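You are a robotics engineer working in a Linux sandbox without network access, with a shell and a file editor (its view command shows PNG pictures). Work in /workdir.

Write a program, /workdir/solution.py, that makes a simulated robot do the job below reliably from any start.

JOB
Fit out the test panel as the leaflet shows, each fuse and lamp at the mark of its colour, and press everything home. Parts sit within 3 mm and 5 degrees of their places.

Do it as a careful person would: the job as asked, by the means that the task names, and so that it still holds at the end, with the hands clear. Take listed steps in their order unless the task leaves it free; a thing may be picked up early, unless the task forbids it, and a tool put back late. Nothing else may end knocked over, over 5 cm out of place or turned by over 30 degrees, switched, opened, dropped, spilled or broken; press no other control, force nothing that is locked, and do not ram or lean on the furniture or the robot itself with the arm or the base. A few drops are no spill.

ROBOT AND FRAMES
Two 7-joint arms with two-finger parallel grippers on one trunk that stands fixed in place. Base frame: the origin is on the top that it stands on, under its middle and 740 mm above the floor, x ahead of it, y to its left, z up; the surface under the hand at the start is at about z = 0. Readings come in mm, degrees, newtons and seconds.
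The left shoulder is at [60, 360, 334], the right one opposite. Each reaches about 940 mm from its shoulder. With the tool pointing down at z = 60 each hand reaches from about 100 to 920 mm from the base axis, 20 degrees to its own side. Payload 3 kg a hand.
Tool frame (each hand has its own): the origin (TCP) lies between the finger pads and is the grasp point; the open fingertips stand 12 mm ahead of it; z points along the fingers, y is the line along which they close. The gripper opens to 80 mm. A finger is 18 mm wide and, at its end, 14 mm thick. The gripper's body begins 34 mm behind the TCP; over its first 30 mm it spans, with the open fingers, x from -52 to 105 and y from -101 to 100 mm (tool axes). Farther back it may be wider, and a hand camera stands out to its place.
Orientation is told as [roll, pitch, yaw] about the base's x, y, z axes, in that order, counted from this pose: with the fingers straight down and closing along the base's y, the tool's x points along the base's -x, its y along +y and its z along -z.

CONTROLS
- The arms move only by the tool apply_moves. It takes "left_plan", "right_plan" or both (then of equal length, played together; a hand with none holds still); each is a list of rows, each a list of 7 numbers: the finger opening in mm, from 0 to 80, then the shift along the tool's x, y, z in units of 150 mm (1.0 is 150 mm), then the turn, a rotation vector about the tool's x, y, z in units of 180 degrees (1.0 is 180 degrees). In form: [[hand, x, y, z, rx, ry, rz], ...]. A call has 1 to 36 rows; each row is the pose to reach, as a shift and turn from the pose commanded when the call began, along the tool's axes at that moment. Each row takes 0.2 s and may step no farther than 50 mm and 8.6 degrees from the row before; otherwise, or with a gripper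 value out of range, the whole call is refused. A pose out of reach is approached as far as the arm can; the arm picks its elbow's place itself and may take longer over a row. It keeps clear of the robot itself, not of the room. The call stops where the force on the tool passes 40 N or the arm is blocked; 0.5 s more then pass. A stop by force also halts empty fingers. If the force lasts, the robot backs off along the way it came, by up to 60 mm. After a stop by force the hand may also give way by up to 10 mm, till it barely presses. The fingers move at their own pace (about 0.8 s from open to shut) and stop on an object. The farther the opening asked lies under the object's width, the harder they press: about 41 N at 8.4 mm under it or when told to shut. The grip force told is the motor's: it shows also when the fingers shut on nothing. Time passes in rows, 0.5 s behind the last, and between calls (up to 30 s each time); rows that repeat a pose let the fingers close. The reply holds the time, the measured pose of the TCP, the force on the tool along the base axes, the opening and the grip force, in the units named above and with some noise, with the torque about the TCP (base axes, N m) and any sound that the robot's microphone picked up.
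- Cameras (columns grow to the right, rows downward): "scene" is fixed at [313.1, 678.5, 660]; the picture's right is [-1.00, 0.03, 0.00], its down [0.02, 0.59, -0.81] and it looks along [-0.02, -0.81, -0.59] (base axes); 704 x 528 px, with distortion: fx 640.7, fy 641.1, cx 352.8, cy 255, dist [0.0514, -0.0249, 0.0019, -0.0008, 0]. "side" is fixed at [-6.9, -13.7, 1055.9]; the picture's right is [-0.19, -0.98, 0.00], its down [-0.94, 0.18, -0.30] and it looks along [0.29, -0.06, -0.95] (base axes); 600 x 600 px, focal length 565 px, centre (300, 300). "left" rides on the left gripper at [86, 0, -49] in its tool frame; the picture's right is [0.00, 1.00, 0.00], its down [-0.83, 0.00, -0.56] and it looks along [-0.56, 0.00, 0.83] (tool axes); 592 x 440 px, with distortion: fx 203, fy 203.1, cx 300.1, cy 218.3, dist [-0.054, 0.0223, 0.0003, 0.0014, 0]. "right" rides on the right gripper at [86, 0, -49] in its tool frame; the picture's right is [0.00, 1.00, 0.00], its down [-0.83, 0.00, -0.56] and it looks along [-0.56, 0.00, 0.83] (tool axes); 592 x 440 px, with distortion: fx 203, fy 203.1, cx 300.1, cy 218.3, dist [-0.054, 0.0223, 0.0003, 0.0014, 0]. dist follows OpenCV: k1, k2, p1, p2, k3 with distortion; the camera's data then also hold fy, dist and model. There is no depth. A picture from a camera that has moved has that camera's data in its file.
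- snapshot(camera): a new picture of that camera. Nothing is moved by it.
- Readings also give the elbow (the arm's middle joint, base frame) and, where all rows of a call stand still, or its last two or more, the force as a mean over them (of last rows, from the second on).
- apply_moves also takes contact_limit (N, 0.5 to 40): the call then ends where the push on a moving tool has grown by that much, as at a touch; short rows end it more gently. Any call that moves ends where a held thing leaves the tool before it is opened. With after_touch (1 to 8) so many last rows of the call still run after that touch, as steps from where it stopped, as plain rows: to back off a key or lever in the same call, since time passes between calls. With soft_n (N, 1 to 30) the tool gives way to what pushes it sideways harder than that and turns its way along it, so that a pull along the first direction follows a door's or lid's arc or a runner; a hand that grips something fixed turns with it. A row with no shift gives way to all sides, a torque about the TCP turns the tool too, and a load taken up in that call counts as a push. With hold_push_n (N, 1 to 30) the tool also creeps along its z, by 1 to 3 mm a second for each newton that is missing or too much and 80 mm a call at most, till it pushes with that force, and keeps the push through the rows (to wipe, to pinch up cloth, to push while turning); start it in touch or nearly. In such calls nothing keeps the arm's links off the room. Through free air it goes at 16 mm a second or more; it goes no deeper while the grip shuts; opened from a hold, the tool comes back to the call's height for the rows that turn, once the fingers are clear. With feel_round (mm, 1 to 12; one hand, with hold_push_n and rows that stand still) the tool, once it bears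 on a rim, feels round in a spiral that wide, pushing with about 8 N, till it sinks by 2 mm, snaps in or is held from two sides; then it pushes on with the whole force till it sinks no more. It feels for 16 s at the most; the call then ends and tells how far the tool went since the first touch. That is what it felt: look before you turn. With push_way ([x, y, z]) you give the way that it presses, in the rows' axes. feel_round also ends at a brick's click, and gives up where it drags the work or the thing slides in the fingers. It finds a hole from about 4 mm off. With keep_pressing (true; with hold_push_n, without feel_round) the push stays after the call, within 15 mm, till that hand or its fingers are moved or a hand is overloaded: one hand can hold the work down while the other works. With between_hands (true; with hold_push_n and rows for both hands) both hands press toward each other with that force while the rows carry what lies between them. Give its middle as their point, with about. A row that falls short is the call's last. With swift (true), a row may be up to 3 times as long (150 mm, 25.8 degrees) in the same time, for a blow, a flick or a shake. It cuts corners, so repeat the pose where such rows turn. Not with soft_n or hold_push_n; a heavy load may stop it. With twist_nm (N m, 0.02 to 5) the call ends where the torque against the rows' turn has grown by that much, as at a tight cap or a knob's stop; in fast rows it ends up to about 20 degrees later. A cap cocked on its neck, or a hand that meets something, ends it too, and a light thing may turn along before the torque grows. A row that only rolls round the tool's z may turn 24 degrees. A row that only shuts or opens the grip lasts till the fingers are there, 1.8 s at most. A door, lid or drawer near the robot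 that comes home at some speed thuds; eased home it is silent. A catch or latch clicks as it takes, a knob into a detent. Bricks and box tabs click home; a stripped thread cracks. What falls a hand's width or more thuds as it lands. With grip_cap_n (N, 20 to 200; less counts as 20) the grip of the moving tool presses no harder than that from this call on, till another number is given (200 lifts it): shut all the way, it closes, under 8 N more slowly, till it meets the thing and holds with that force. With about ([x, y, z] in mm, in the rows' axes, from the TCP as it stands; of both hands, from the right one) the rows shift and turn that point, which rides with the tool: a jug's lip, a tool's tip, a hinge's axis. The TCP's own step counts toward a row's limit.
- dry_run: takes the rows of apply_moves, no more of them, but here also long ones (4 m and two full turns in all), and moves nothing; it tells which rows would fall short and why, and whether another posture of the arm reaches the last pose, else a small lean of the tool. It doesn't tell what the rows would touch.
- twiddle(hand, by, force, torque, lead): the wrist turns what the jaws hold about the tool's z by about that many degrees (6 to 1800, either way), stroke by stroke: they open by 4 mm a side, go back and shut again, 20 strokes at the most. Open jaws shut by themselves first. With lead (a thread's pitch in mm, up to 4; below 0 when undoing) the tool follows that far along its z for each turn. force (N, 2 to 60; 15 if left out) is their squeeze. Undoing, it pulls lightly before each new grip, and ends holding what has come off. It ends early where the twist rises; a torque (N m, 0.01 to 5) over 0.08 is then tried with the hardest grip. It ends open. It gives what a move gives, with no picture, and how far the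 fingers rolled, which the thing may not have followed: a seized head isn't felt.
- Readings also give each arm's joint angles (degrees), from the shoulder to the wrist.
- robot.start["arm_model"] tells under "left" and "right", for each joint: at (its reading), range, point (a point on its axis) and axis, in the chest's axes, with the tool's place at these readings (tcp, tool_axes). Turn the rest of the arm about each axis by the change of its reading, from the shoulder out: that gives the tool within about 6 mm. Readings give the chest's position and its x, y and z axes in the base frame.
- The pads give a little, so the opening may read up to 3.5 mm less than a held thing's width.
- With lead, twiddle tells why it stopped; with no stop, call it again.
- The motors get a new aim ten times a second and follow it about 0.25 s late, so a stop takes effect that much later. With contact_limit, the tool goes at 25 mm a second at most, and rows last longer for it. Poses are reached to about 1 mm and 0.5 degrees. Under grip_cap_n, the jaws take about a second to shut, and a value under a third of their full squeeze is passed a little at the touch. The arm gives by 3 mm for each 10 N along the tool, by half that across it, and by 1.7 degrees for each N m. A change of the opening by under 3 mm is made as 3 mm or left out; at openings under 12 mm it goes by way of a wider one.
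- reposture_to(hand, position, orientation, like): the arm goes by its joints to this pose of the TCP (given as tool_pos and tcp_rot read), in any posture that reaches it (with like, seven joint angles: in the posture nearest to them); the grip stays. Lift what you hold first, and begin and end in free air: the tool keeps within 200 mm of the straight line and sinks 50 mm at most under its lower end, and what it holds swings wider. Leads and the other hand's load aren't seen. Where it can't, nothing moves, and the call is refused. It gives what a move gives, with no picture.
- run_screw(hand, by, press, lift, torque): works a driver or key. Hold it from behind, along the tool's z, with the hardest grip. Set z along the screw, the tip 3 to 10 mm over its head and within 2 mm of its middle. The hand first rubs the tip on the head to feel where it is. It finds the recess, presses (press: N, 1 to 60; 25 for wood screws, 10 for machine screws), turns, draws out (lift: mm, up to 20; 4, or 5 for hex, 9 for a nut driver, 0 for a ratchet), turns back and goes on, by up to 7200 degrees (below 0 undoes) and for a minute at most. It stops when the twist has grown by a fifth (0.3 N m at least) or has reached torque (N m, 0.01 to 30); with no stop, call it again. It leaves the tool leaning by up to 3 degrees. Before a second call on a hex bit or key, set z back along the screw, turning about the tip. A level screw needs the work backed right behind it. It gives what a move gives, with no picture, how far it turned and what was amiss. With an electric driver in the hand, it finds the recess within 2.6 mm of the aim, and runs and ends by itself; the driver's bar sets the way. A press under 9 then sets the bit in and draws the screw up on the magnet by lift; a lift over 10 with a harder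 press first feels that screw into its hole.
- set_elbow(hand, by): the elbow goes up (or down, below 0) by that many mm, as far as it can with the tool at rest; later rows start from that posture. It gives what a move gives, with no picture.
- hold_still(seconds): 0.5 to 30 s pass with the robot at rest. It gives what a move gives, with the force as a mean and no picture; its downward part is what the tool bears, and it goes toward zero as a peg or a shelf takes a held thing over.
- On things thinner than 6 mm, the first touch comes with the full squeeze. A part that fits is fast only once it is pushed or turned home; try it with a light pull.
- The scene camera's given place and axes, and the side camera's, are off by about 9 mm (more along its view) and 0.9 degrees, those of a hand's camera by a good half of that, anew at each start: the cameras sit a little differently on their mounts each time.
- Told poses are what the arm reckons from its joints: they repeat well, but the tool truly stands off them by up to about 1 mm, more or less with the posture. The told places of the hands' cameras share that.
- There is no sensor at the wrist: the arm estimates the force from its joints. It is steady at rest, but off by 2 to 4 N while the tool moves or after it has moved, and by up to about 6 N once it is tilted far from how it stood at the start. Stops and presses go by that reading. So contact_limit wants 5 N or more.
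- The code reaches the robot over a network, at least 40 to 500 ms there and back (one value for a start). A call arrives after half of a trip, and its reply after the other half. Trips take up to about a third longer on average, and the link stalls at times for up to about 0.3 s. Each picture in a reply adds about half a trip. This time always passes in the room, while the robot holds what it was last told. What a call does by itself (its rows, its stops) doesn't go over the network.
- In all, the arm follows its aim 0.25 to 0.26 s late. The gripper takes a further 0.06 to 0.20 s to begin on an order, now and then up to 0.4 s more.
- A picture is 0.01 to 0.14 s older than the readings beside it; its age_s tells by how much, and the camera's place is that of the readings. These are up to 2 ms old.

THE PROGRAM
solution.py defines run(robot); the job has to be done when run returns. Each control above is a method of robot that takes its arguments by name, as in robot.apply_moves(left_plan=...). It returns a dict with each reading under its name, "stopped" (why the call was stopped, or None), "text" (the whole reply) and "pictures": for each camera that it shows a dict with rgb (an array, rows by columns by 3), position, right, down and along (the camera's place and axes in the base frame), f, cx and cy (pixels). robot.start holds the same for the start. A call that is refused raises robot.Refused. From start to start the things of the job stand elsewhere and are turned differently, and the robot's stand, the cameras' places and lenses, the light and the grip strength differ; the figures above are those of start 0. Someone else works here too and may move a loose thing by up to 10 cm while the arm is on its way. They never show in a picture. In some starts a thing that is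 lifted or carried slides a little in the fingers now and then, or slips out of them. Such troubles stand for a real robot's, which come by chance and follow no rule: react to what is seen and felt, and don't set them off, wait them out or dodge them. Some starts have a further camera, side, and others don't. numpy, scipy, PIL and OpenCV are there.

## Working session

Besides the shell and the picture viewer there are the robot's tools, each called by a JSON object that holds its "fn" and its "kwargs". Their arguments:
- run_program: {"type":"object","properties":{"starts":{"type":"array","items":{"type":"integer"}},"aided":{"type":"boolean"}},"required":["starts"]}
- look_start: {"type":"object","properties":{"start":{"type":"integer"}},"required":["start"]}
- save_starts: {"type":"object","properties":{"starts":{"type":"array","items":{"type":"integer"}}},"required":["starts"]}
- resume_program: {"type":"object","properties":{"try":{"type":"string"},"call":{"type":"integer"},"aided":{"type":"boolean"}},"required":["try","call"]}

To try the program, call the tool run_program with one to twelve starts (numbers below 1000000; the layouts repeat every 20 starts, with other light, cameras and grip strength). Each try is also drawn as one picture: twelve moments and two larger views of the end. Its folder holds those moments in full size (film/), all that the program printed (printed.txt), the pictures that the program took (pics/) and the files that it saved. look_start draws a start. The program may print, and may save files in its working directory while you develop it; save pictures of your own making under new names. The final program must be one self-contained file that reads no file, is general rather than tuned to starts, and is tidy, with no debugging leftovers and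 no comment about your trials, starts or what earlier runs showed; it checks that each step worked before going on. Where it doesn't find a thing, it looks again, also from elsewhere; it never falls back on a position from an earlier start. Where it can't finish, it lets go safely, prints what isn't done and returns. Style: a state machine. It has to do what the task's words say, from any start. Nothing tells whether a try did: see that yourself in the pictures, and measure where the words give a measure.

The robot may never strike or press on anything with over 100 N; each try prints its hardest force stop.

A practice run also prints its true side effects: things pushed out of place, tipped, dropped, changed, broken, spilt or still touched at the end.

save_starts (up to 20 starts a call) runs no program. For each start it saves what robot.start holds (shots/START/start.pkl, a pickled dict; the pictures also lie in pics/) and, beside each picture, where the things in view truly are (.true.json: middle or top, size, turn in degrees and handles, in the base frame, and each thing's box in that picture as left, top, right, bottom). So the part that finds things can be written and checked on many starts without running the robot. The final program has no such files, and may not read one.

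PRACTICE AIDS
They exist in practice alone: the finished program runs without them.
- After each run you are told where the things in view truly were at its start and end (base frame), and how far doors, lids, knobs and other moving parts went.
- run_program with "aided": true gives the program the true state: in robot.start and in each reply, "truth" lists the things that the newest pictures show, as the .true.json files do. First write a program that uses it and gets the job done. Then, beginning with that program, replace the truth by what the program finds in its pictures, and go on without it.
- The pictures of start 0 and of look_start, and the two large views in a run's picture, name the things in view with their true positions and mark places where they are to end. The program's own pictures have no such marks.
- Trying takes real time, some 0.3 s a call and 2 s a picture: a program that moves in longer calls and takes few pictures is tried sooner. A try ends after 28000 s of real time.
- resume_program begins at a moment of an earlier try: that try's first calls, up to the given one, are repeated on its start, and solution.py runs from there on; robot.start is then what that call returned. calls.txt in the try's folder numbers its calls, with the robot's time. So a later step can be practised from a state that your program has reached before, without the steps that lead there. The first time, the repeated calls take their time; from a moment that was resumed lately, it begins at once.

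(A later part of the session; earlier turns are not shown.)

```bash
cd /workdir; for s in 2 3 4 5 6 7; do echo "#### $s"; grep -E "=====|^rel|MOVED|^end|lost|feel" runs/009_start$s/printed.txt | cut -c1-200 | awk '/=====/{printf "\n%s ",$0;next}{printf " || %s",$0}' | sed 's/=====//; s/  */ /g' | cut -c1-330; echo; done
```

```text
#### 2

 red fuse || rel [ 0.2 -0.2 -5.7] (-91.0, 10) 12.8 | [-0.4 -0.5 -5.9] (-90.0, 10) 12.8 | [ 0.1 -0.8 -5.8] (-90.0, 10) 12.8 off [0.1 0.3] || end ([240.0, 2.0, 56.0], -90.0, 10, [48.0, 64.0]) ([280.0, -120.0, 36.0], -90.0)
 yellow fuse || rel [ 0. -0.8 -7. ] (-90.0, 9) 12.8 | [-0.3 -0.6 -6.8] (-90.0, 9) 12.8 | [-1. -0.6 -7.1] (-90.0, 9) 12.8 off [-0.3 0.1] || end ([241.0, -56.0, 56.0], -90.0, 9, [48.0, 64.0]) ([280.0, -120.0, 36.0], -90.0)
 blue fuse || rel [-0.6 -0.9 -6.1] (-90.0, 11) 12.8 | [-1.3 -0.3 -6.2] (-90.0, 11) 12.8 | [-0.8 -0.9 -5.7] (-90.0, 11) 12.8 off [ 0.2 -0.2] || end ([240.0, -114.0, 56.0], -90.0, 11, [48.0, 64.0]) ([280.0, -120.0, 36.0], -90.0)
 cover || rel [ -0.1 0.1 -12.4] (-90.0, 0) 34.0 | [ 1.2 -0.3 -31.7] (-89.0, 1) 14.9 | [ 0.2 -0.2 -36.7] (-90.0, 0) 0.0 off [ 0.1 -0.3]
 cover || rel [ 0.4 -0.3 -12.4] (-90.0, 0) 34.0 | [ 0. -0.7 -12. ] (-91.0, 0) 34.0 | [ -0.1 -0.2 -11.5] (-90.0, 0) 34.0 off [-0.1 0.3] || end ([240.0, -56.0, 57.0], -90.0, 0, [36.0, 78.0]) ([280.0, -120.0, 36.0], -90.0)
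 cover || rel [ -0.1 -0.1 -11.9] (-90.0, 0) 34.0 | [ -0.8 -0.4 -12.2] (-90.0, 1) 34.0 | [ -0.1 -0.5 -11.4] (-90.0, 0) 34.0 off [-0. -0.3] || feel [ 0.2 0.8 -0.2] [2.3 0.8 8.9] 154.4 || end ([240.0, 2.0, 57.0], -90.0, 0, [36.0, 78.0]) ([280.0, -120.0, 36.0], -90.0)
 red pilot || rel [ -0.5 -0.5 -11.8] (-90.0, 0) 20.6 | [ -1.1 -0.1 -11.9] (-90.0, 0) 20.6 | [ -0.5 -0.2 -11.2] (-90.0, 0) 20.6 off [-0.3 0.1] || end ([338.0, 2.0, 56.0], -91.0, 0, [37.0, 75.0]) ([280.0, -120.0, 36.0], -90.0)
 blue pilot || rel [ -0.4 -1. -11.6] (-90.0, 1) 20.8 | [ -0.6 -0.4 -11.8] (-90.0, 1) 20.8 | [ -0.7 0. -12.1] (-90.0, 1) 20.8 off [ 0.2 -0.2] || end ([338.0, -114.0, 56.0], -90.0, 0, [37.0, 75.0]) ([280.0, -120.0, 36.0], -90.0)
 yellow pilot || rel [ 0. -0.2 -12.7] (-90.0, 0) 20.8 | [ -0.3 -1. -11.8] (-90.0, 0) 20.8 | [ 0. -0.9 -12.3] (-90.0, 0) 20.8 off [-0.3 0.1] || end ([338.0, -56.0, 56.0], -90.0, 0, [37.0, 75.0]) ([280.0, -120.0, 36.0], -90.0)
 small can || rel [ -0.4 0.7 -12.6] (-90.0, 0) 25.2 | [ -0.4 -0.2 -12.9] (-90.0, 1) 25.2 | [ -0.3 -0.4 -12.6] (-90.0, 0) 25.2 off [-0.2 -0.2] || end ([339.0, -242.0, 65.0], -90.0, 0, [36.0, 94.0]) ([280.0, -120.0, 36.0], -90.0)
 big can || rel [ 0.3 0. -17.2] (-90.0, 0) 34.4 | [ 0.2 0.2 -17.4] (-90.0, 0) 34.4 | [ 0.6 -0.2 -17.3] (-90.0, 0) 34.4 off [ 0.3 -0. ] || end ([339.0, -178.0, 71.0], -90.0, 0, [36.0, 106.0]) ([280.0, -120.0, 36.0], -90.0)
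 knob || rel [ 0. 0.5 -11.8] (-90.0, 0) 30.0 | [ 0.2 0.2 -11.7] (-90.0, 0) 30.0 | [ 0. 0. -11.2] (-90.0, 0) 30.0 off [-0.2 0.2] || end ([278.0, -210.0, 59.0], -90.0, 0, [46.0, 72.0]) ([280.0, -120.0, 36.0], -90.0)
 relay || rel [ 0.4 -0.2 -16.6] (-90.0, 0) 27.3 | [ 0.4 -0.2 -16.8] (-90.0, 0) 27.3 | [ 0. 0. -16.6] (-90.0, 0) 27.3 off [0.3 0.1] || end ([218.0, -178.0, 65.0], -90.0, 0, [38.0, 92.0]) ([280.0, -120.0, 36.0], -90.0)
 relay || rel [ 0.2 0.5 -16.6] (-90.0, 0) 27.3 | [ 0.6 0.3 -16.5] (-90.0, 1) 27.3 | [ 0.6 0.1 -16.7] (-90.0, 0) 27.3 off [-0.3 0. ] || end ([218.0, -242.0, 65.0], -90.0, 1, [38.0, 92.0]) ([280.0, -120.0, 36.0], -90.0)

#### 3

 red fuse || rel [ 0.4 0.3 -6.6] (-91.0, 11) 12.9 | [ 0.7 -0.1 -6.8] (-90.0, 10) 12.9 | [ 0.9 -0.3 -6.7] (-90.0, 11) 12.9 off [-0.1 0.3] || end ([241.0, 2.0, 57.0], -90.0, 11, [48.0, 66.0]) ([280.0, -120.0, 36.0], -90.0)
 yellow fuse || rel [ 0.8 0.6 -7.2] (-90.0, 11) 12.9 | [ 1.1 0. -6.6] (-90.0, 10) 12.9 | [ 0.8 0.5 -7.4] (-90.0, 11) 12.9 off [0.1 0.3] || end ([241.0, -56.0, 56.0], -90.0, 11, [48.0, 65.0]) ([280.0, -120.0, 36.0], -90.0)
 blue fuse || rel [-0.3 -0.2 -5.6] (-90.0, 10) 12.9 | [-0.4 0.2 -6.1] (-90.0, 10) 12.9 | [-0.6 0. -5.9] (-90.0, 10) 12.9 off [ 0.2 -0.2] || end ([241.0, -114.0, 56.0], -90.0, 10, [48.0, 64.0]) ([280.0, -120.0, 36.0], -90.0)
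 cover || rel [ 0.3 0.2 -11.8] (-90.0, 0) 34.2 | [ 0.3 -0.3 -12. ] (-90.0, 1) 34.2 | [ 0. 0.2 -12.3] (-90.0, 0) 34.2 off [-0.3 -0.1] || end ([240.0, -114.0, 57.0], -90.0, 0, [36.0, 78.0]) ([280.0, -120.0, 36.0], -90.0)
 cover || rel [ 0.5 0.3 -12.4] (-90.0, 0) 34.2 | [ 0.7 -0.3 -11.9] (-90.0, 0) 34.2 | [ 0. 0.5 -17.7] (-90.0, 1) 34.0 off [-0. -0.3] || feel [-0.4 0.3 5.7] [-0.5 -0.6 10.8] 135.6 || end ([240.0, -56.0, 57.0], -90.0, 0, [36.0, 78.0]) ([280.0, -120.0, 36.0], -90.0)
 cover || rel [ 0.3 -0.2 -11.9] (-90.0, 0) 34.2 | [ 0.1 -0.1 -32.6] (-90.0, 0) 15.0 | [ 0.6 0.4 -32.3] (-90.0, 0) 15.0 off [-0.3 -0.1] || feel [ 0.5 0.1 20.2] [-0.8 -0.6 8.8] 166.8 || end ([240.0, 2.0, 57.0], -90.0, 0, [36.0, 78.0]) ([280.0, -120.0, 36.0], -90.0)
 red pilot || rel [ -0.1 -0.2 -12.5] (-90.0, 0) 20.6 | [ -0.2 0.3 -12.5] (-90.0, 0) 20.6 | [ 0.5 0.4 -12.6] (-90.0, 0) 20.6 off [0. 0.3] || end ([338.0, 2.0, 56.0], -91.0, 0, [37.0, 75.0]) ([280.0, -120.0, 36.0], -90.0)
 blue pilot || rel [ -0.3 0. -12.9] (-90.0, 0) 20.7 | [ -0.5 0.6 -13.1] (-89.0, 0) 20.7 | [ -0.9 -0.1 -12.6] (-89.0, 0) 20.7 off [-0.3 0.1] || end ([338.0, -114.0, 56.0], -90.0, 0, [37.0, 75.0]) ([280.0, -120.0, 36.0], -90.0)
 yellow pilot || rel [ 0.1 0.1 -12.8] (-90.0, 0) 20.7 | [ 0.6 -0.2 -12.5] (-90.0, 1) 20.7 | [ 0.3 0.5 -12.1] (-90.0, 0) 20.7 off [-0.2 -0.2] || end ([338.0, -56.0, 56.0], -90.0, 0, [37.0, 75.0]) ([280.0, -120.0, 36.0], -90.0)
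 small can || rel [ 0.8 -0.4 -12.8] (-90.0, 0) 25.3 | [ 0.6 -0.2 -13.4] (-90.0, 0) 25.3 | [ 1.3 0. -12.8] (-90.0, 0) 25.3 off [-0.3 0.1] || end ([339.0, -242.0, 65.0], -90.0, 0, [36.0, 94.0]) ([280.0, -120.0, 36.0], -90.0)
 big can || rel [ 0.1 -0.1 -16.7] (-90.0, 0) 34.5 | [ 0.5 -0.4 -17.2] (-90.0, 0) 34.5 | [ 0.6 -0.1 -17.2] (-90.0, 0) 34.5 off [0.2 0.3] || end ([339.0, -178.0, 71.0], -90.0, 0, [36.0, 106.0]) ([280.0, -120.0, 36.0], -90.0)
 knob || rel [ 0.4 -0.7 -11.5] (-90.0, 0) 30.1 | [ 0.8 0.1 -11.8] (-91.0, 1) 30.1 | [ 0.3 -1.3 -11.5] (-91.0, 1) 30.1 off [ 0.2 -0.2] || end ([278.0, -210.0, 59.0], -90.0, 0, [46.0, 72.0]) ([280.0, -120.0, 36.0], -90.0)
 relay || rel [ 0.1 -0.9 -17.1] (-90.0, 0) 27.2 | [ 1. -0.9 -37.8] (-90.0, 1) 26.4 | [ 0.5 -1. -34.9] (-90.0, 2) 26.7 off [0.2 0.2] || feel [ 1.3 2.2 18.4] [ 2.5 -1.6 11.6] 362.2 || end ([219.0, -177.0, 66.0], -90.0, 4, [38.0, 94.0]) ([280.0, -120.0, 36.0], -90.0)
 relay || rel [ -0.1 -0.3 -16.7] (-90.0, 0) 27.2 | [ 0.2 -0.4 -17.5] (-90.0, 0) 27.2 | [ 1.1 -0.8 -16.7] (-90.0, 0) 27.2 off [0.2 0.2] || feel [0. 0.5 0.1] [ 2. -1.1 12.9] 393.0 || end ([219.0, -242.0, 65.0], -90.0, 1, [38.0, 92.0]) ([280.0, -120.0, 36.0], -90.0)

#### 4

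 red fuse || rel [ 0.1 -0.5 -6.3] (-90.0, 9) 13.0 | [ 0. 0. -6.9] (-90.0, 9) 13.0 | [ 0.3 -0.3 -6.8] (-90.0, 9) 13.0 off [-0.2 -0.2] || end ([241.0, 2.0, 56.0], -90.0, 9, [48.0, 64.0]) ([280.0, -120.0, 36.0], -90.0)
 yellow fuse || rel [ 0. -0.6 -7.1] (-90.0, 10) 12.8 | [-0.4 0.2 -7. ] (-90.0, 10) 12.8 | [ 0.1 0.3 -7.6] (-90.0, 10) 12.8 off [-0.2 -0.2] || end ([241.0, -56.0, 56.0], -90.0, 10, [48.0, 64.0]) ([280.0, -120.0, 36.0], -90.0)
 blue fuse || rel [ 0.4 0.2 -6.2] (-90.0, 12) 13.0 | [ 0.6 -0.5 -6.1] (-90.0, 12) 13.0 | [ 0.7 -0.4 -6.2] (-90.0, 12) 13.0 off [0.3 0.1] || end ([240.0, -114.0, 56.0], -90.0, 12, [48.0, 64.0]) ([280.0, -120.0, 36.0], -90.0)
 cover || rel [ 0. -0.2 -11.5] (-90.0, 0) 34.1 | [ 0.1 -0.2 -11.1] (-90.0, 1) 34.1 | [ -0.1 -0.2 -11.5] (-90.0, 0) 34.1 off [ 0.1 -0.3] || end ([240.0, -114.0, 57.0], -90.0, 0, [36.0, 78.0]) ([280.0, -120.0, 36.0], -90.0)
 cover || rel [ -0.4 0.2 -12. ] (-90.0, 0) 34.1 | [ -0.2 0. -12.2] (-90.0, 0) 34.1 | [ 0.1 -0.6 -12.1] (-90.0, 0) 34.1 off [-0.3 -0.1] || end ([240.0, -56.0, 57.0], -90.0, 0, [36.0, 78.0]) ([280.0, -120.0, 36.0], -90.0)
 cover || rel [ -0.8 0.2 -11.7] (-90.0, 0) 34.1 | [ -0.4 0. -11.9] (-91.0, 0) 34.1 | [ -0.5 -0.5 -11.7] (-90.0, 0) 34.1 off [-0.2 -0.2] || end ([240.0, 2.0, 57.0], -90.0, 0, [36.0, 78.0]) ([280.0, -120.0, 36.0], -90.0)
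 red pilot || rel [ 0.4 -0.4 -11.8] (-90.0, 0) 20.2 | [ 0.5 -0.1 -11.4] (-90.0, 0) 20.5 | [ 1. 0.3 -11.1] (-90.0, 0) 20.5 off [-0.2 -0.2] || end ([338.0, 2.0, 56.0], -91.0, 0, [37.0, 75.0]) ([280.0, -120.0, 36.0], -90.0)
 blue pilot || rel [ 0. -0.2 -13.8] (-90.0, 0) 20.9 | [ -0.7 0.3 -13.3] (-111.0, 0) 20.2 | [ 0.3 -0.4 -12.8] (-110.0, 0) 20.2 off [-0. 0.3] || end ([338.0, -114.0, 56.0], -110.0, 0, [37.0, 75.0]) ([280.0, -120.0, 36.0], -90.0)
 yellow pilot || rel [ 0.8 -0.6 -12.6] (-90.0, 1) 20.9 | [ 1.3 -0.4 -12.9] (-90.0, 1) 20.9 | [ 0.7 -0.5 -13. ] (-89.0, 1) 20.9 off [0.2 0.2] || end ([338.0, -56.0, 56.0], -89.0, 0, [37.0, 75.0]) ([280.0, -120.0, 36.0], -90.0)
 small can || rel [ -0.4 0.8 -12.9] (-90.0, 0) 25.3 | [ -0.8 0.5 -12.8] (-89.0, 0) 25.3 | [ -0.9 0.1 -12.4] (-90.0, 0) 25.3 off [-0.3 -0.1] || end ([338.0, -242.0, 65.0], -90.0, 0, [36.0, 94.0]) ([280.0, -120.0, 36.0], -90.0)
 big can || rel [ 0.2 0.5 -17.6] (-90.0, 0) 34.5 | [ 0.6 0.1 -17.2] (-91.0, 0) 34.5 | [ 0.3 0.3 -18.2] (-91.0, 0) 34.5 off [ 0.3 -0.1] || end ([339.0, -178.0, 71.0], -91.0, 0, [36.0, 106.0]) ([280.0, -120.0, 36.0], -90.0)
 knob || rel [ -0.7 0.8 -12. ] (-90.0, 0) 30.1 | [ -0.5 0.5 -11.5] (-90.0, 0) 30.1 | [ -0.4 0.5 -11.4] (-90.0, 0) 30.1 off [ 0.3 -0.1] || end ([278.0, -210.0, 59.0], -90.0, 0, [46.0, 72.0]) ([280.0, -120.0, 36.0], -90.0)
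 relay || rel [ -0.3 0.3 -17.4] (-90.0, 0) 27.3 | [ -0.5 0.5 -17.3] (-90.0, 0) 27.3 | [ 0. 0.4 -17.4] (-90.0, 0) 27.3 off [0. 0.3] || end ([218.0, -178.0, 65.0], -90.0, 1, [37.0, 92.0]) ([280.0, -120.0, 36.0], -90.0)
 relay || rel [ 0.3 0.5 -17.9] (-90.0, 0) 27.3 | [ 0.7 0.8 -18.2] (-90.0, 0) 27.3 | [ 0.7 0.5 -17.9] (-89.0, 1) 27.3 off [-0.3 0.1] || feel [ 0.4 -1.3 0.8] [0.6 0.2 9.6] 346.2 || end ([218.0, -242.0, 65.0], -90.0, 1, [37.0, 92.0]) ([280.0, -120.0, 36.0], -90.0)

#### 5

 red fuse || rel [ 0.5 -0.4 -6.4] (-90.0, 10) 12.9 | [ 0. -0.2 -6.3] (-90.0, 10) 12.9 | [-0.3 -0.2 -6.3] (-90.0, 10) 12.9 off [-0.3 0.1] || end ([240.0, 2.0, 56.0], -90.0, 9, [48.0, 64.0]) ([280.0, -120.0, 36.0], -90.0)
 yellow fuse || rel [-0.4 -0.5 -6.1] (-90.0, 10) 12.9 | [-0.2 0.2 -6.4] (-90.0, 10) 12.9 | [-0.6 0.4 -7.6] (-90.0, 10) 12.9 off [-0.2 0.2] || end ([240.0, -56.0, 56.0], -90.0, 10, [48.0, 64.0]) ([280.0, -120.0, 36.0], -90.0)
 blue fuse || rel [ 1.1 0.1 -6.3] (-90.0, 11) 12.9 | [ 1.2 -0.4 -6.4] (-90.0, 11) 12.9 | [ 1.2 0. -6.5] (-90.0, 11) 12.9 off [-0.1 -0.3] || end ([240.0, -114.0, 58.0], -89.0, 12, [48.0, 69.0]) ([280.0, -120.0, 36.0], -90.0)
 cover || rel [ -0.8 -0.1 -11.7] (-90.0, 0) 33.9 | [ -1. 0.6 -11.5] (-89.0, 1) 33.9 | [ -0.3 -0.2 -12.1] (-89.0, 0) 33.9 off [-0.3 0.2] || end ([240.0, -114.0, 57.0], -90.0, 0, [36.0, 78.0]) ([280.0, -120.0, 36.0], -90.0)
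 cover || rel [ -0.1 0.1 -12.2] (-90.0, 0) 33.9 | [ 0. 0.5 -11.8] (-90.0, 0) 33.9 | [ 0.4 -0.1 -12.2] (-90.0, 0) 33.9 off [-0.2 -0.2] || end ([240.0, -56.0, 57.0], -90.0, 0, [36.0, 78.0]) ([280.0, -120.0, 36.0], -90.0)
 cover || rel [ 0. -0.1 -12.2] (-90.0, 0) 33.9 | [ -0.5 -0.2 -11.8] (-90.0, 0) 33.9 | [ 0.1 0.3 -12.1] (-90.0, 0) 33.9 off [0.3 0.1] || end ([240.0, 2.0, 57.0], -90.0, 0, [36.0, 78.0]) ([280.0, -120.0, 36.0], -90.0)
 red pilot || rel [ 0.3 0.1 -11.3] (-90.0, 0) 20.6 | [ 0. 0.4 -10.7] (-90.0, 0) 20.6 | [ 0.3 -0.1 -10.7] (-90.0, 0) 20.6 off [ 0.3 -0.1] || end ([338.0, 2.0, 56.0], -91.0, 0, [37.0, 75.0]) ([280.0, -120.0, 36.0], -90.0)
 blue pilot || rel [ -0.3 0.3 -12.5] (-90.0, 0) 20.6 | [ -0.6 0.3 -12. ] (-90.0, 0) 20.6 | [ 0.2 0.4 -12.2] (-90.0, 0) 20.6 off [ 0.3 -0.1] || end ([338.0, -114.0, 56.0], -90.0, 0, [37.0, 75.0]) ([280.0, -120.0, 36.0], -90.0)
 yellow pilot || rel [ -0.1 0.3 -11.8] (-90.0, 0) 20.6 | [ -0.7 0.2 -12.8] (-89.0, 0) 20.6 | [ -0.5 0. -11.5] (-90.0, 0) 20.6 off [0.3 0. ] || end ([338.0, -56.0, 56.0], -90.0, 0, [37.0, 75.0]) ([280.0, -120.0, 36.0], -90.0)
 small can || rel [ -0.6 -0.7 -13.2] (-90.0, 0) 25.2 | [ -0.5 -0.7 -12.7] (-89.0, 0) 25.2 | [ -0.1 -0.6 -13. ] (-90.0, 0) 25.2 off [-0.2 -0.2] || end ([339.0, -242.0, 65.0], -90.0, 0, [36.0, 94.0]) ([280.0, -120.0, 36.0], -90.0)
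 big can || rel [ 0.6 -1. -16.8] (-90.0, 0) 34.6 | [ 0.6 -0.7 -16.7] (-90.0, 1) 34.6 | [ 1.4 -0.9 -17.2] (-90.0, 0) 34.6 off [-0.2 -0.2] || end ([339.0, -178.0, 71.0], -90.0, 0, [36.0, 106.0]) ([280.0, -120.0, 36.0], -90.0)
 knob || rel [ -0.8 -0.4 -12.2] (-90.0, 0) 30.1 | [ -0.4 -0.7 -14.7] (-90.0, 0) 29.7 | [ 0.1 -0.2 -14.1] (-90.0, 0) 30.1 off [-0.3 -0.1] || end ([278.0, -210.0, 59.0], -91.0, 0, [46.0, 72.0]) ([280.0, -120.0, 36.0], -90.0)
 relay || rel [ -0.3 0.1 -17.5] (-90.0, 0) 27.3 | [ -0.8 -0.3 -18.1] (-90.0, 0) 27.3 | [ 0.2 -0.6 -17.1] (-90.0, 0) 27.3 off [-0.3 -0.1] || end ([219.0, -178.0, 66.0], -90.0, 1, [39.0, 94.0]) ([280.0, -120.0, 36.0], -90.0)
 relay || rel [ -0.1 -0.2 -16.4] (-90.0, 0) 27.3 | [ -0.5 -0.2 -16.3] (-90.0, 0) 27.3 | [ 0.1 -0.5 -16.1] (-90.0, 0) 27.3 off [ 0. -0.3] || end ([218.0, -242.0, 65.0], -90.0, 0, [38.0, 92.0]) ([280.0, -120.0, 36.0], -90.0)

#### 6

 red fuse || rel [-0.1 1.1 -5.8] (-90.0, 9) 12.9 | [ 0.2 0. -5.7] (-90.0, 8) 12.9 | [ 0. 0.6 -5.5] (-90.0, 8) 12.9 off [0.3 0.1] || end ([241.0, 2.0, 57.0], -89.0, 11, [48.0, 67.0]) ([280.0, -120.0, 36.0], -90.0)
 yellow fuse || rel [-0.5 0.2 -6.4] (-90.0, 8) 12.9 | [-0.8 0.8 -6.4] (-90.0, 8) 12.9 | [-0.2 0.4 -6.8] (-90.0, 8) 12.9 off [ 0.1 -0.3] || end ([240.0, -56.0, 56.0], -90.0, 7, [48.0, 64.0]) ([280.0, -120.0, 36.0], -90.0)
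 blue fuse || rel [-0.1 0.3 -6.7] (-90.0, 10) 12.9 | [-0.1 0.1 -7.1] (-90.0, 9) 12.9 | [-0.2 1.2 -6.9] (-90.0, 9) 12.9 off [0.2 0.2] || end ([240.0, -114.0, 56.0], -90.0, 9, [48.0, 64.0]) ([280.0, -120.0, 36.0], -90.0)
 cover || rel [ -0.5 0.3 -12.6] (-90.0, 0) 34.0 | [ -0.9 0.3 -12.7] (-90.0, 1) 34.0 | [ -0.3 0.9 -13.1] (-90.0, 0) 34.0 off [0.3 0.1] || end ([240.0, -114.0, 57.0], -90.0, 0, [36.0, 78.0]) ([280.0, -120.0, 36.0], -90.0)
 cover || rel [ -0.7 0.5 -12.5] (-90.0, 0) 34.0 | [ -0.8 0.3 -12.5] (-90.0, 0) 34.0 | [ -0.3 0.2 -11.9] (-90.0, 0) 34.0 off [-0.1 -0.3] || end ([240.0, -56.0, 57.0], -90.0, 0, [36.0, 78.0]) ([280.0, -120.0, 36.0], -90.0)
 cover || rel [ 0. -0.1 -11.4] (-90.0, 0) 34.0 | [ 0.3 0.7 -11.5] (-89.0, 1) 34.0 | [ 0.5 0.7 -11.5] (-90.0, 0) 34.0 off [-0.2 -0.2] || end ([240.0, 2.0, 57.0], -90.0, 0, [36.0, 78.0]) ([280.0, -120.0, 36.0], -90.0)
 red pilot || rel [ 0.4 0.7 -10.4] (-90.0, 1) 20.4 | [ 1. 0.6 -11. ] (-90.0, 1) 20.6 | [ 0.2 0.2 -10.5] (-90.0, 1) 20.6 off [-0.1 -0.3] || end ([338.0, 2.0, 56.0], -90.0, 0, [37.0, 75.0]) ([280.0, -120.0, 36.0], -90.0)
 blue pilot || rel [ 0.6 1. -13. ] (-90.0, 1) 20.7 | [ 0.7 0.1 -13.1] (-90.0, 1) 20.8 | [ 1. 0.7 -12.8] (-90.0, 1) 20.7 off [-0.3 -0.1] || end ([338.0, -114.0, 56.0], -90.0, 0, [37.0, 75.0]) ([280.0, -120.0, 36.0], -90.0)
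 yellow pilot || rel [ 0.6 -0.1 -12.6] (-90.0, 0) 20.8 | [ 0.8 0.4 -12.5] (-90.0, 0) 20.8 | [ 0.9 0. -12.4] (-90.0, 1) 20.8 off [-0.3 -0.1] || end ([338.0, -56.0, 56.0], -90.0, 0, [37.0, 75.0]) ([280.0, -120.0, 36.0], -90.0)
 small can || rel [ 0.3 0. -12.6] (-90.0, 0) 25.3 | [ 0.7 -0.1 -13.1] (-90.0, 0) 25.3 | [ 0.3 0.7 -12.1] (-90.0, 0) 25.3 off [ 0.3 -0.1] || end ([339.0, -242.0, 65.0], -90.0, 0, [36.0, 94.0]) ([280.0, -120.0, 36.0], -90.0)
 big can || rel [ 0.5 0.4 -17.6] (-90.0, 0) 34.5 | [ 0.9 -0.3 -17.3] (-90.0, 0) 34.5 | [ 0.8 0.9 -18. ] (-91.0, 0) 34.5 off [-0.2 0.2] || end ([339.0, -178.0, 71.0], -91.0, 0, [36.0, 106.0]) ([280.0, -120.0, 36.0], -90.0)
 knob || MOVED 1 ([433.0, -330.0, 25.0], -91.0, 0, [12.0, 38.0]) || MOVED 2 ([436.0, -321.0, 25.0], -91.0, 0, [12.0, 38.0]) || rel [ 0.2 0.6 -11.8] (-90.0, 1) 30.0 | [ 0.1 0.3 -11.6] (-90.0, 0) 30.0 | [ -0.5 -0.6 -12.1] (-90.0, 1) 30.0 off [-0.2 -0.2] || end ([278.0, -210.0, 59.0], -90.0, 0, [46.0, 72.0]) ([280.0, -120.0, 36.0],
 relay || rel [ 0.1 0.4 -16.4] (-90.0, 0) 27.1 | [ 1.4 0.4 -16.2] (-90.0, 1) 27.1 | [ 0.6 -0.4 -16.9] (-90.0, 0) 27.1 off [0.2 0.3] || end ([218.0, -177.0, 66.0], -90.0, 1, [39.0, 94.0]) ([280.0, -120.0, 36.0], -90.0)
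 relay || rel [ -0.1 0.8 -17. ] (-90.0, 0) 27.1 | [ 0.1 -0.6 -17.2] (-90.0, 1) 27.1 | [ 0.2 0.2 -16.9] (-90.0, 0) 27.1 off [ 0.3 -0.1] || end ([218.0, -242.0, 66.0], -90.0, 1, [39.0, 93.0]) ([280.0, -120.0, 36.0], -90.0)

#### 7

 red fuse || rel [ 0.1 -0.3 -6.5] (-90.0, 10) 12.8 | [-0.3 -0.4 -6.1] (-90.0, 9) 12.8 | [-0.2 0. -7. ] (-90.0, 9) 12.8 off [-0.3 0.1] || end ([240.0, 2.0, 56.0], -90.0, 9, [48.0, 64.0]) ([280.0, -120.0, 36.0], -90.0)
 yellow fuse || rel [ 0.3 -0.3 -6.2] (-90.0, 10) 12.8 | [ 0.6 -0.2 -6. ] (-90.0, 10) 12.8 | [ 0.4 0. -5.9] (-90.0, 10) 12.8 off [-0.2 0.2] || end ([241.0, -56.0, 56.0], -90.0, 10, [48.0, 65.0]) ([280.0, -120.0, 36.0], -90.0)
 blue fuse || rel [ 0.3 0.1 -6.6] (-90.0, 10) 13.0 | [ 0.1 0.4 -7.2] (-90.0, 9) 13.0 | [ 0.4 -0.1 -7.2] (-90.0, 9) 12.8 off [-0.1 -0.3] || end ([241.0, -114.0, 56.0], -90.0, 9, [48.0, 64.0]) ([280.0, -120.0, 36.0], -90.0)
 cover || rel [ 0.5 -0.2 -11.8] (-90.0, 0) 33.9 | [ -0.1 0.5 -11.3] (-90.0, 1) 33.9 | [ 0.1 0. -11.5] (-90.0, 0) 33.9 off [-0.3 0.2] || end ([240.0, -114.0, 57.0], -90.0, 0, [36.0, 78.0]) ([280.0, -120.0, 36.0], -90.0)
 cover || rel [ 0.1 -0.1 -12.4] (-90.0, 0) 34.1 | [ 0.3 -0.2 -12.1] (-90.0, 0) 34.1 | [ -0.4 0.4 -12.3] (-90.0, 0) 34.1 off [-0.2 -0.2] || end ([240.0, -56.0, 57.0], -90.0, 0, [36.0, 78.0]) ([280.0, -120.0, 36.0], -90.0)
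 cover || rel [ 0.3 0.5 -12.6] (-90.0, 0) 34.1 | [ 0.4 -0.4 -12.5] (-90.0, 1) 34.1 | [ -0.1 -0.5 -12.6] (-90.0, 0) 34.1 off [0.3 0.1] || end ([240.0, 2.0, 57.0], -90.0, 0, [36.0, 78.0]) ([280.0, -120.0, 36.0], -90.0)
 red pilot || rel [ -0.3 0.4 -13.1] (-90.0, 0) 20.5 | [ -0.2 -0.2 -12.1] (-90.0, 0) 20.5 | [ -0.6 -0.4 -12.9] (-91.0, 0) 20.5 off [ 0.3 -0.1] || end ([338.0, 2.0, 56.0], -92.0, 0, [37.0, 75.0]) ([280.0, -120.0, 36.0], -90.0)
 blue pilot || rel [ 0.5 -0.2 -13. ] (-90.0, 0) 20.6 | [ 0.7 -0.4 -11.9] (-90.0, 0) 20.6 | [ 0.1 -0.2 -12.7] (-90.0, 0) 20.6 off [ 0.3 -0.1] || end ([338.0, -114.0, 56.0], -90.0, 0, [37.0, 75.0]) ([280.0, -120.0, 36.0], -90.0)
 yellow pilot || rel [ 0.5 -0.2 -13.1] (-90.0, 1) 20.6 | [ 0.4 0.2 -12.4] (-90.0, 0) 20.6 | [ 1.1 0.1 -12.8] (-90.0, 1) 20.6 off [0.3 0. ] || end ([339.0, -56.0, 56.0], -90.0, 0, [37.0, 75.0]) ([280.0, -120.0, 36.0], -90.0)
 small can || rel [ 0.8 0. -12.8] (-90.0, 0) 25.3 | [ 1. -0.1 -12.8] (-90.0, 0) 25.3 | [ 0.9 0.2 -12.9] (-90.0, 0) 25.3 off [-0.2 -0.2] || end ([339.0, -242.0, 65.0], -90.0, 0, [36.0, 94.0]) ([280.0, -120.0, 36.0], -90.0)
 big can || rel [ -0.7 0.4 -17.5] (-90.0, 0) 34.4 | [ -0.9 0.6 -17.5] (-89.0, 1) 34.4 | [ -0.6 0.1 -17.8] (-90.0, 0) 34.4 off [-0.2 -0.2] || end ([338.0, -178.0, 71.0], -90.0, 0, [36.0, 106.0]) ([280.0, -120.0, 36.0], -90.0)
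 knob || rel [ -0.4 -0.6 -11.6] (-90.0, 0) 30.1 | [ 0.2 0.7 -11.3] (-90.0, 0) 30.1 | [ -0.2 -0.1 -12.4] (-90.0, 0) 30.1 off [-0.3 -0.1] || end ([278.0, -210.0, 59.0], -90.0, 0, [46.0, 72.0]) ([280.0, -120.0, 36.0], -90.0)
 relay || rel [ -0.4 -0.4 -17.1] (-90.0, 0) 27.2 | [ 0.2 0.1 -17.7] (-90.0, 0) 27.2 | [ -0.2 -0.1 -17.2] (-90.0, 0) 27.2 off [-0.3 -0.1] || end ([218.0, -178.0, 65.0], -90.0, 0, [38.0, 92.0]) ([280.0, -120.0, 36.0], -90.0)
 relay || rel [ -0.5 0.4 -16.7] (-90.0, 0) 27.2 | [ 0.5 0.1 -16.8] (-90.0, 1) 27.2 | [ 0.3 -0.2 -16.9] (-90.0, 0) 27.2 off [ 0. -0.3] || end ([218.0, -242.0, 65.0], -90.0, 0, [38.0, 92.0]) ([280.0, -120.0, 36.0], -90.0)
```

```bash
cd /workdir; grep -n "=====" runs/009_start3/printed.txt | tail -3; awk '/===== relay/{c++} c==1' runs/009_start3/printed.txt | cut -c1-330; echo; tail -40 runs/009_start3/calls.txt | cut -c1-200 | head -30; ls runs/009_start2 runs/009_start2/film runs/009_start2/pics
```

```text
68:===== knob
74:===== relay
88:===== relay
===== relay
   ! ['stops so far: 1, the hardest at 47 N']
   ! ['stops so far: 2, the hardest at 56 N']
rel [  0.1  -0.9 -17.1] (-90.0, 0) 27.2 | [  1.   -0.9 -37.8] (-90.0, 1) 26.4 | [  0.5  -1.  -34.9] (-90.0, 2) 26.7 off [0.2 0.2]
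   ! ['stops so far: 2, the hardest at 56 N']
touch [ 1.2 -0.3 27.9] [ 2.1 -2.6  8.1] 351.1
   ! ['stops so far: 2, the hardest at 56 N']
push [ 1.4 -0.2 27.9] [-0.6 -3.  20.6] 354.2 [-0.2, 30.3, -0.1]
   ! ['stops so far: 2, the hardest at 56 N']
   ! ['the right tool went since the first touch: [-0.1, 2.2, -9.5]', 'stops so far: 2, the hardest at 56 N']
feel [ 1.3  2.2 18.4] [ 2.5 -1.6 11.6] 362.2
   ! ['stops so far: 2, the hardest at 56 N']
   ! ['stops so far: 2, the hardest at 56 N']
end ([219.0, -177.0, 66.0], -90.0, 4, [38.0, 94.0]) ([280.0, -120.0, 36.0], -90.0)

204 332.8 s apply_moves
205 334.2 s apply_moves
206 336.1 s apply_moves
207 337.3 s apply_moves
208 338.6 s apply_moves
209 339.7 s apply_moves
210 341.1 s apply_moves
211 342.8 s apply_moves
212 344.4 s apply_moves
213 345.6 s apply_moves
214 347.2 s apply_moves
215 349.0 s apply_moves
216 350.0 s apply_moves
217 351.1 s apply_moves
218 354.2 s apply_moves
219 355.3 s apply_moves
220 362.2 s apply_moves
221 363.8 s apply_moves
222 365.3 s apply_moves
223 366.3 s apply_moves
224 368.4 s apply_moves
225 369.6 s apply_moves
226 370.9 s apply_moves
227 371.9 s apply_moves
228 373.4 s apply_moves
229 374.9 s apply_moves
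230 376.5 s apply_moves
231 377.8 s apply_moves
232 379.6 s apply_moves
233 381.3 s apply_moves
runs/009_start2:
calls.txt
film
film.png
log.pkl
pics
printed.txt
solution.py

runs/009_start2/film:
00_0s.png
01_22s.png
02_45s.png
03_64s.png
04_87s.png
05_112s.png
06_142s.png
07_176s.png
08_220s.png
09_260s.png
10_327s.png
11_376s.png

runs/009_start2/pics:
000_left.json
000_left.png
000_right.json
000_right.png
000_scene.json
000_scene.png
000_side.json
000_side.png
003_side.json
003_side.png
004_left.json
004_left.png
081_left.json
081_left.png
082_side.json
082_side.png
186_right.json
186_right.png
223_right.json
223_right.png
276_scene.json
276_scene.png
```

```bash
cd /workdir; cat > dev/v1.py <<'E'
import pickle,cv2,numpy as np
ims=[]
for s in (0,3,7,11,14,18):
    st=pickle.load(open(f'shots/{s}/start.pkl','rb'))
    row=[cv2.rotate(st['pictures'][c]['rgb'],cv2.ROTATE_180)[140:] for c in('left','right')]
    sd=st['pictures']['side']['rgb'][100:400,50:600]
    ims.append(np.hstack(row+[sd])[...,::-1])
cv2.imwrite('pics/a.png',np.vstack(ims))
E
python dev/v1.py
```

```text
(no output)
```

View /workdir/pics/a.png

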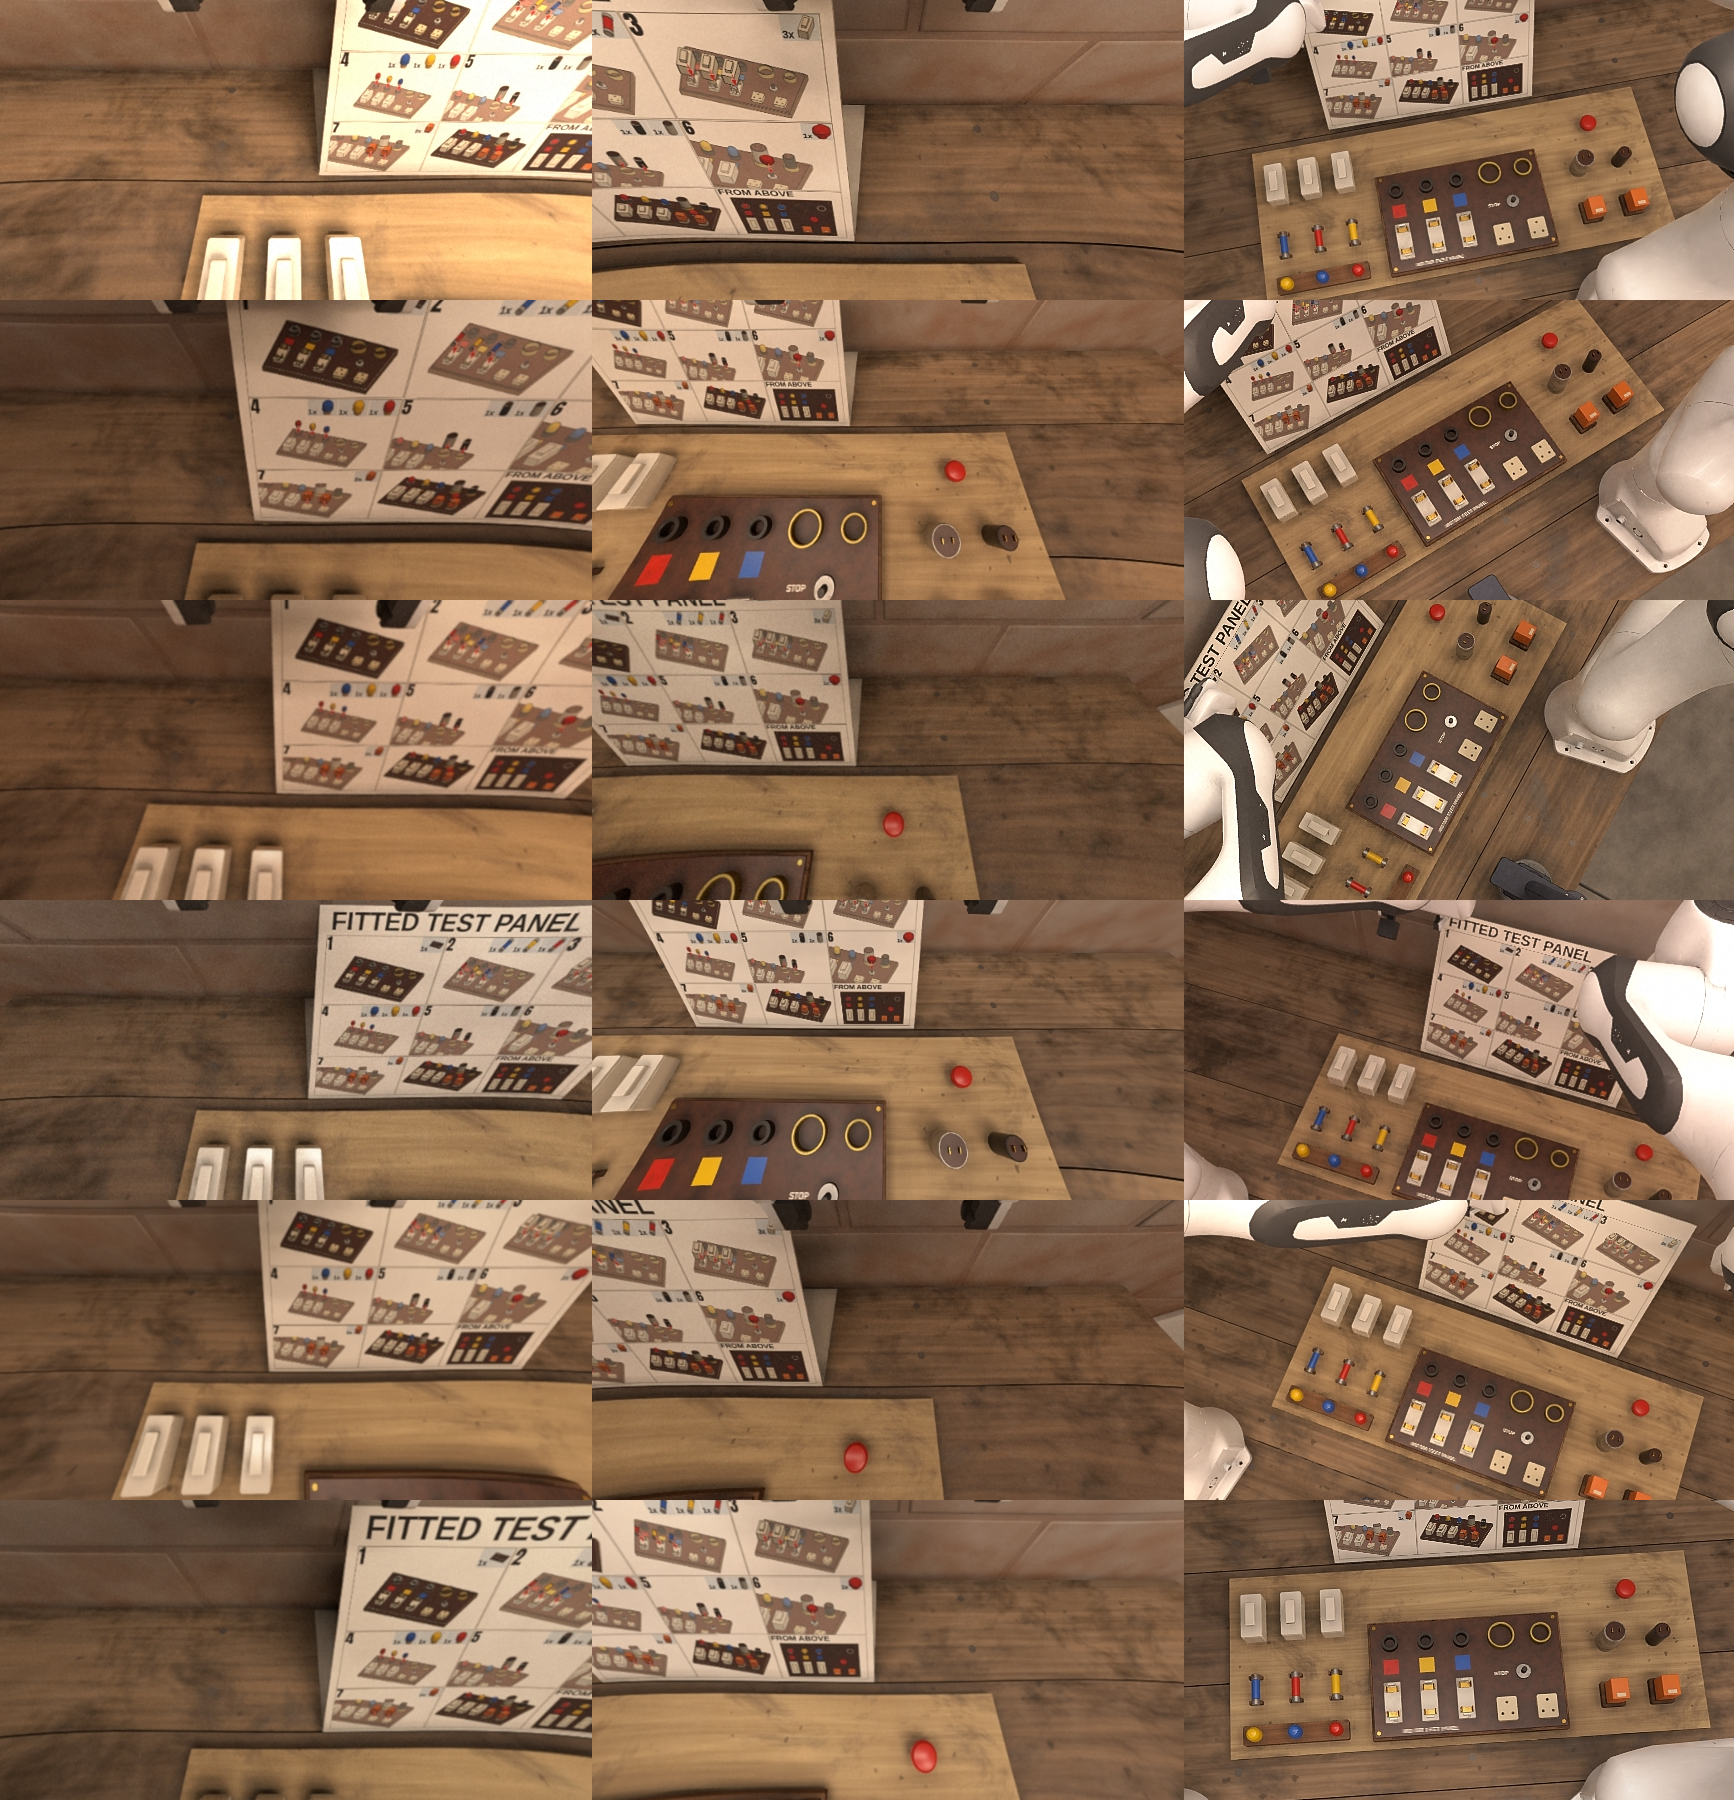

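```bash
cd /workdir; cat > dev/v2.py <<'E'
import pickle,cv2,numpy as np
L=pickle.load(open('runs/007_start0/log.pkl','rb'))
print([t for t,r in L][:12],len(L))
rows=[];k=0
sel=[0,3,6,9,10,11,12]
g={}
i=-1
for t,r in L:
    if t.endswith('pre'): i+=1
    g.setdefault(i,[]).append((t,r))
for i in sel:
    row=[]
    for t,r in g[i]:
        if t.split()[-1] in('pre','grip','held','over','done'):
            p=list(r['pictures'].values())[0]
            im=cv2.rotate(p['rgb'],cv2.ROTATE_180)[70:330,130:450][...,::-1].copy()
            cv2.putText(im,t,(3,255),0,.45,(0,255,0));row.append(im)
    rows.append(np.hstack(row[:5]))
cv2.imwrite('pics/a.png',np.vstack(rows))
E
python dev/v2.py
```

```text
['red fuse pre', 'red fuse grip', 'red fuse held', 'red fuse over', 'red fuse overscene', 'red fuse done', 'yellow fuse pre', 'yellow fuse grip', 'yellow fuse held', 'yellow fuse over', 'yellow fuse done', 'blue fuse pre'] 76
```

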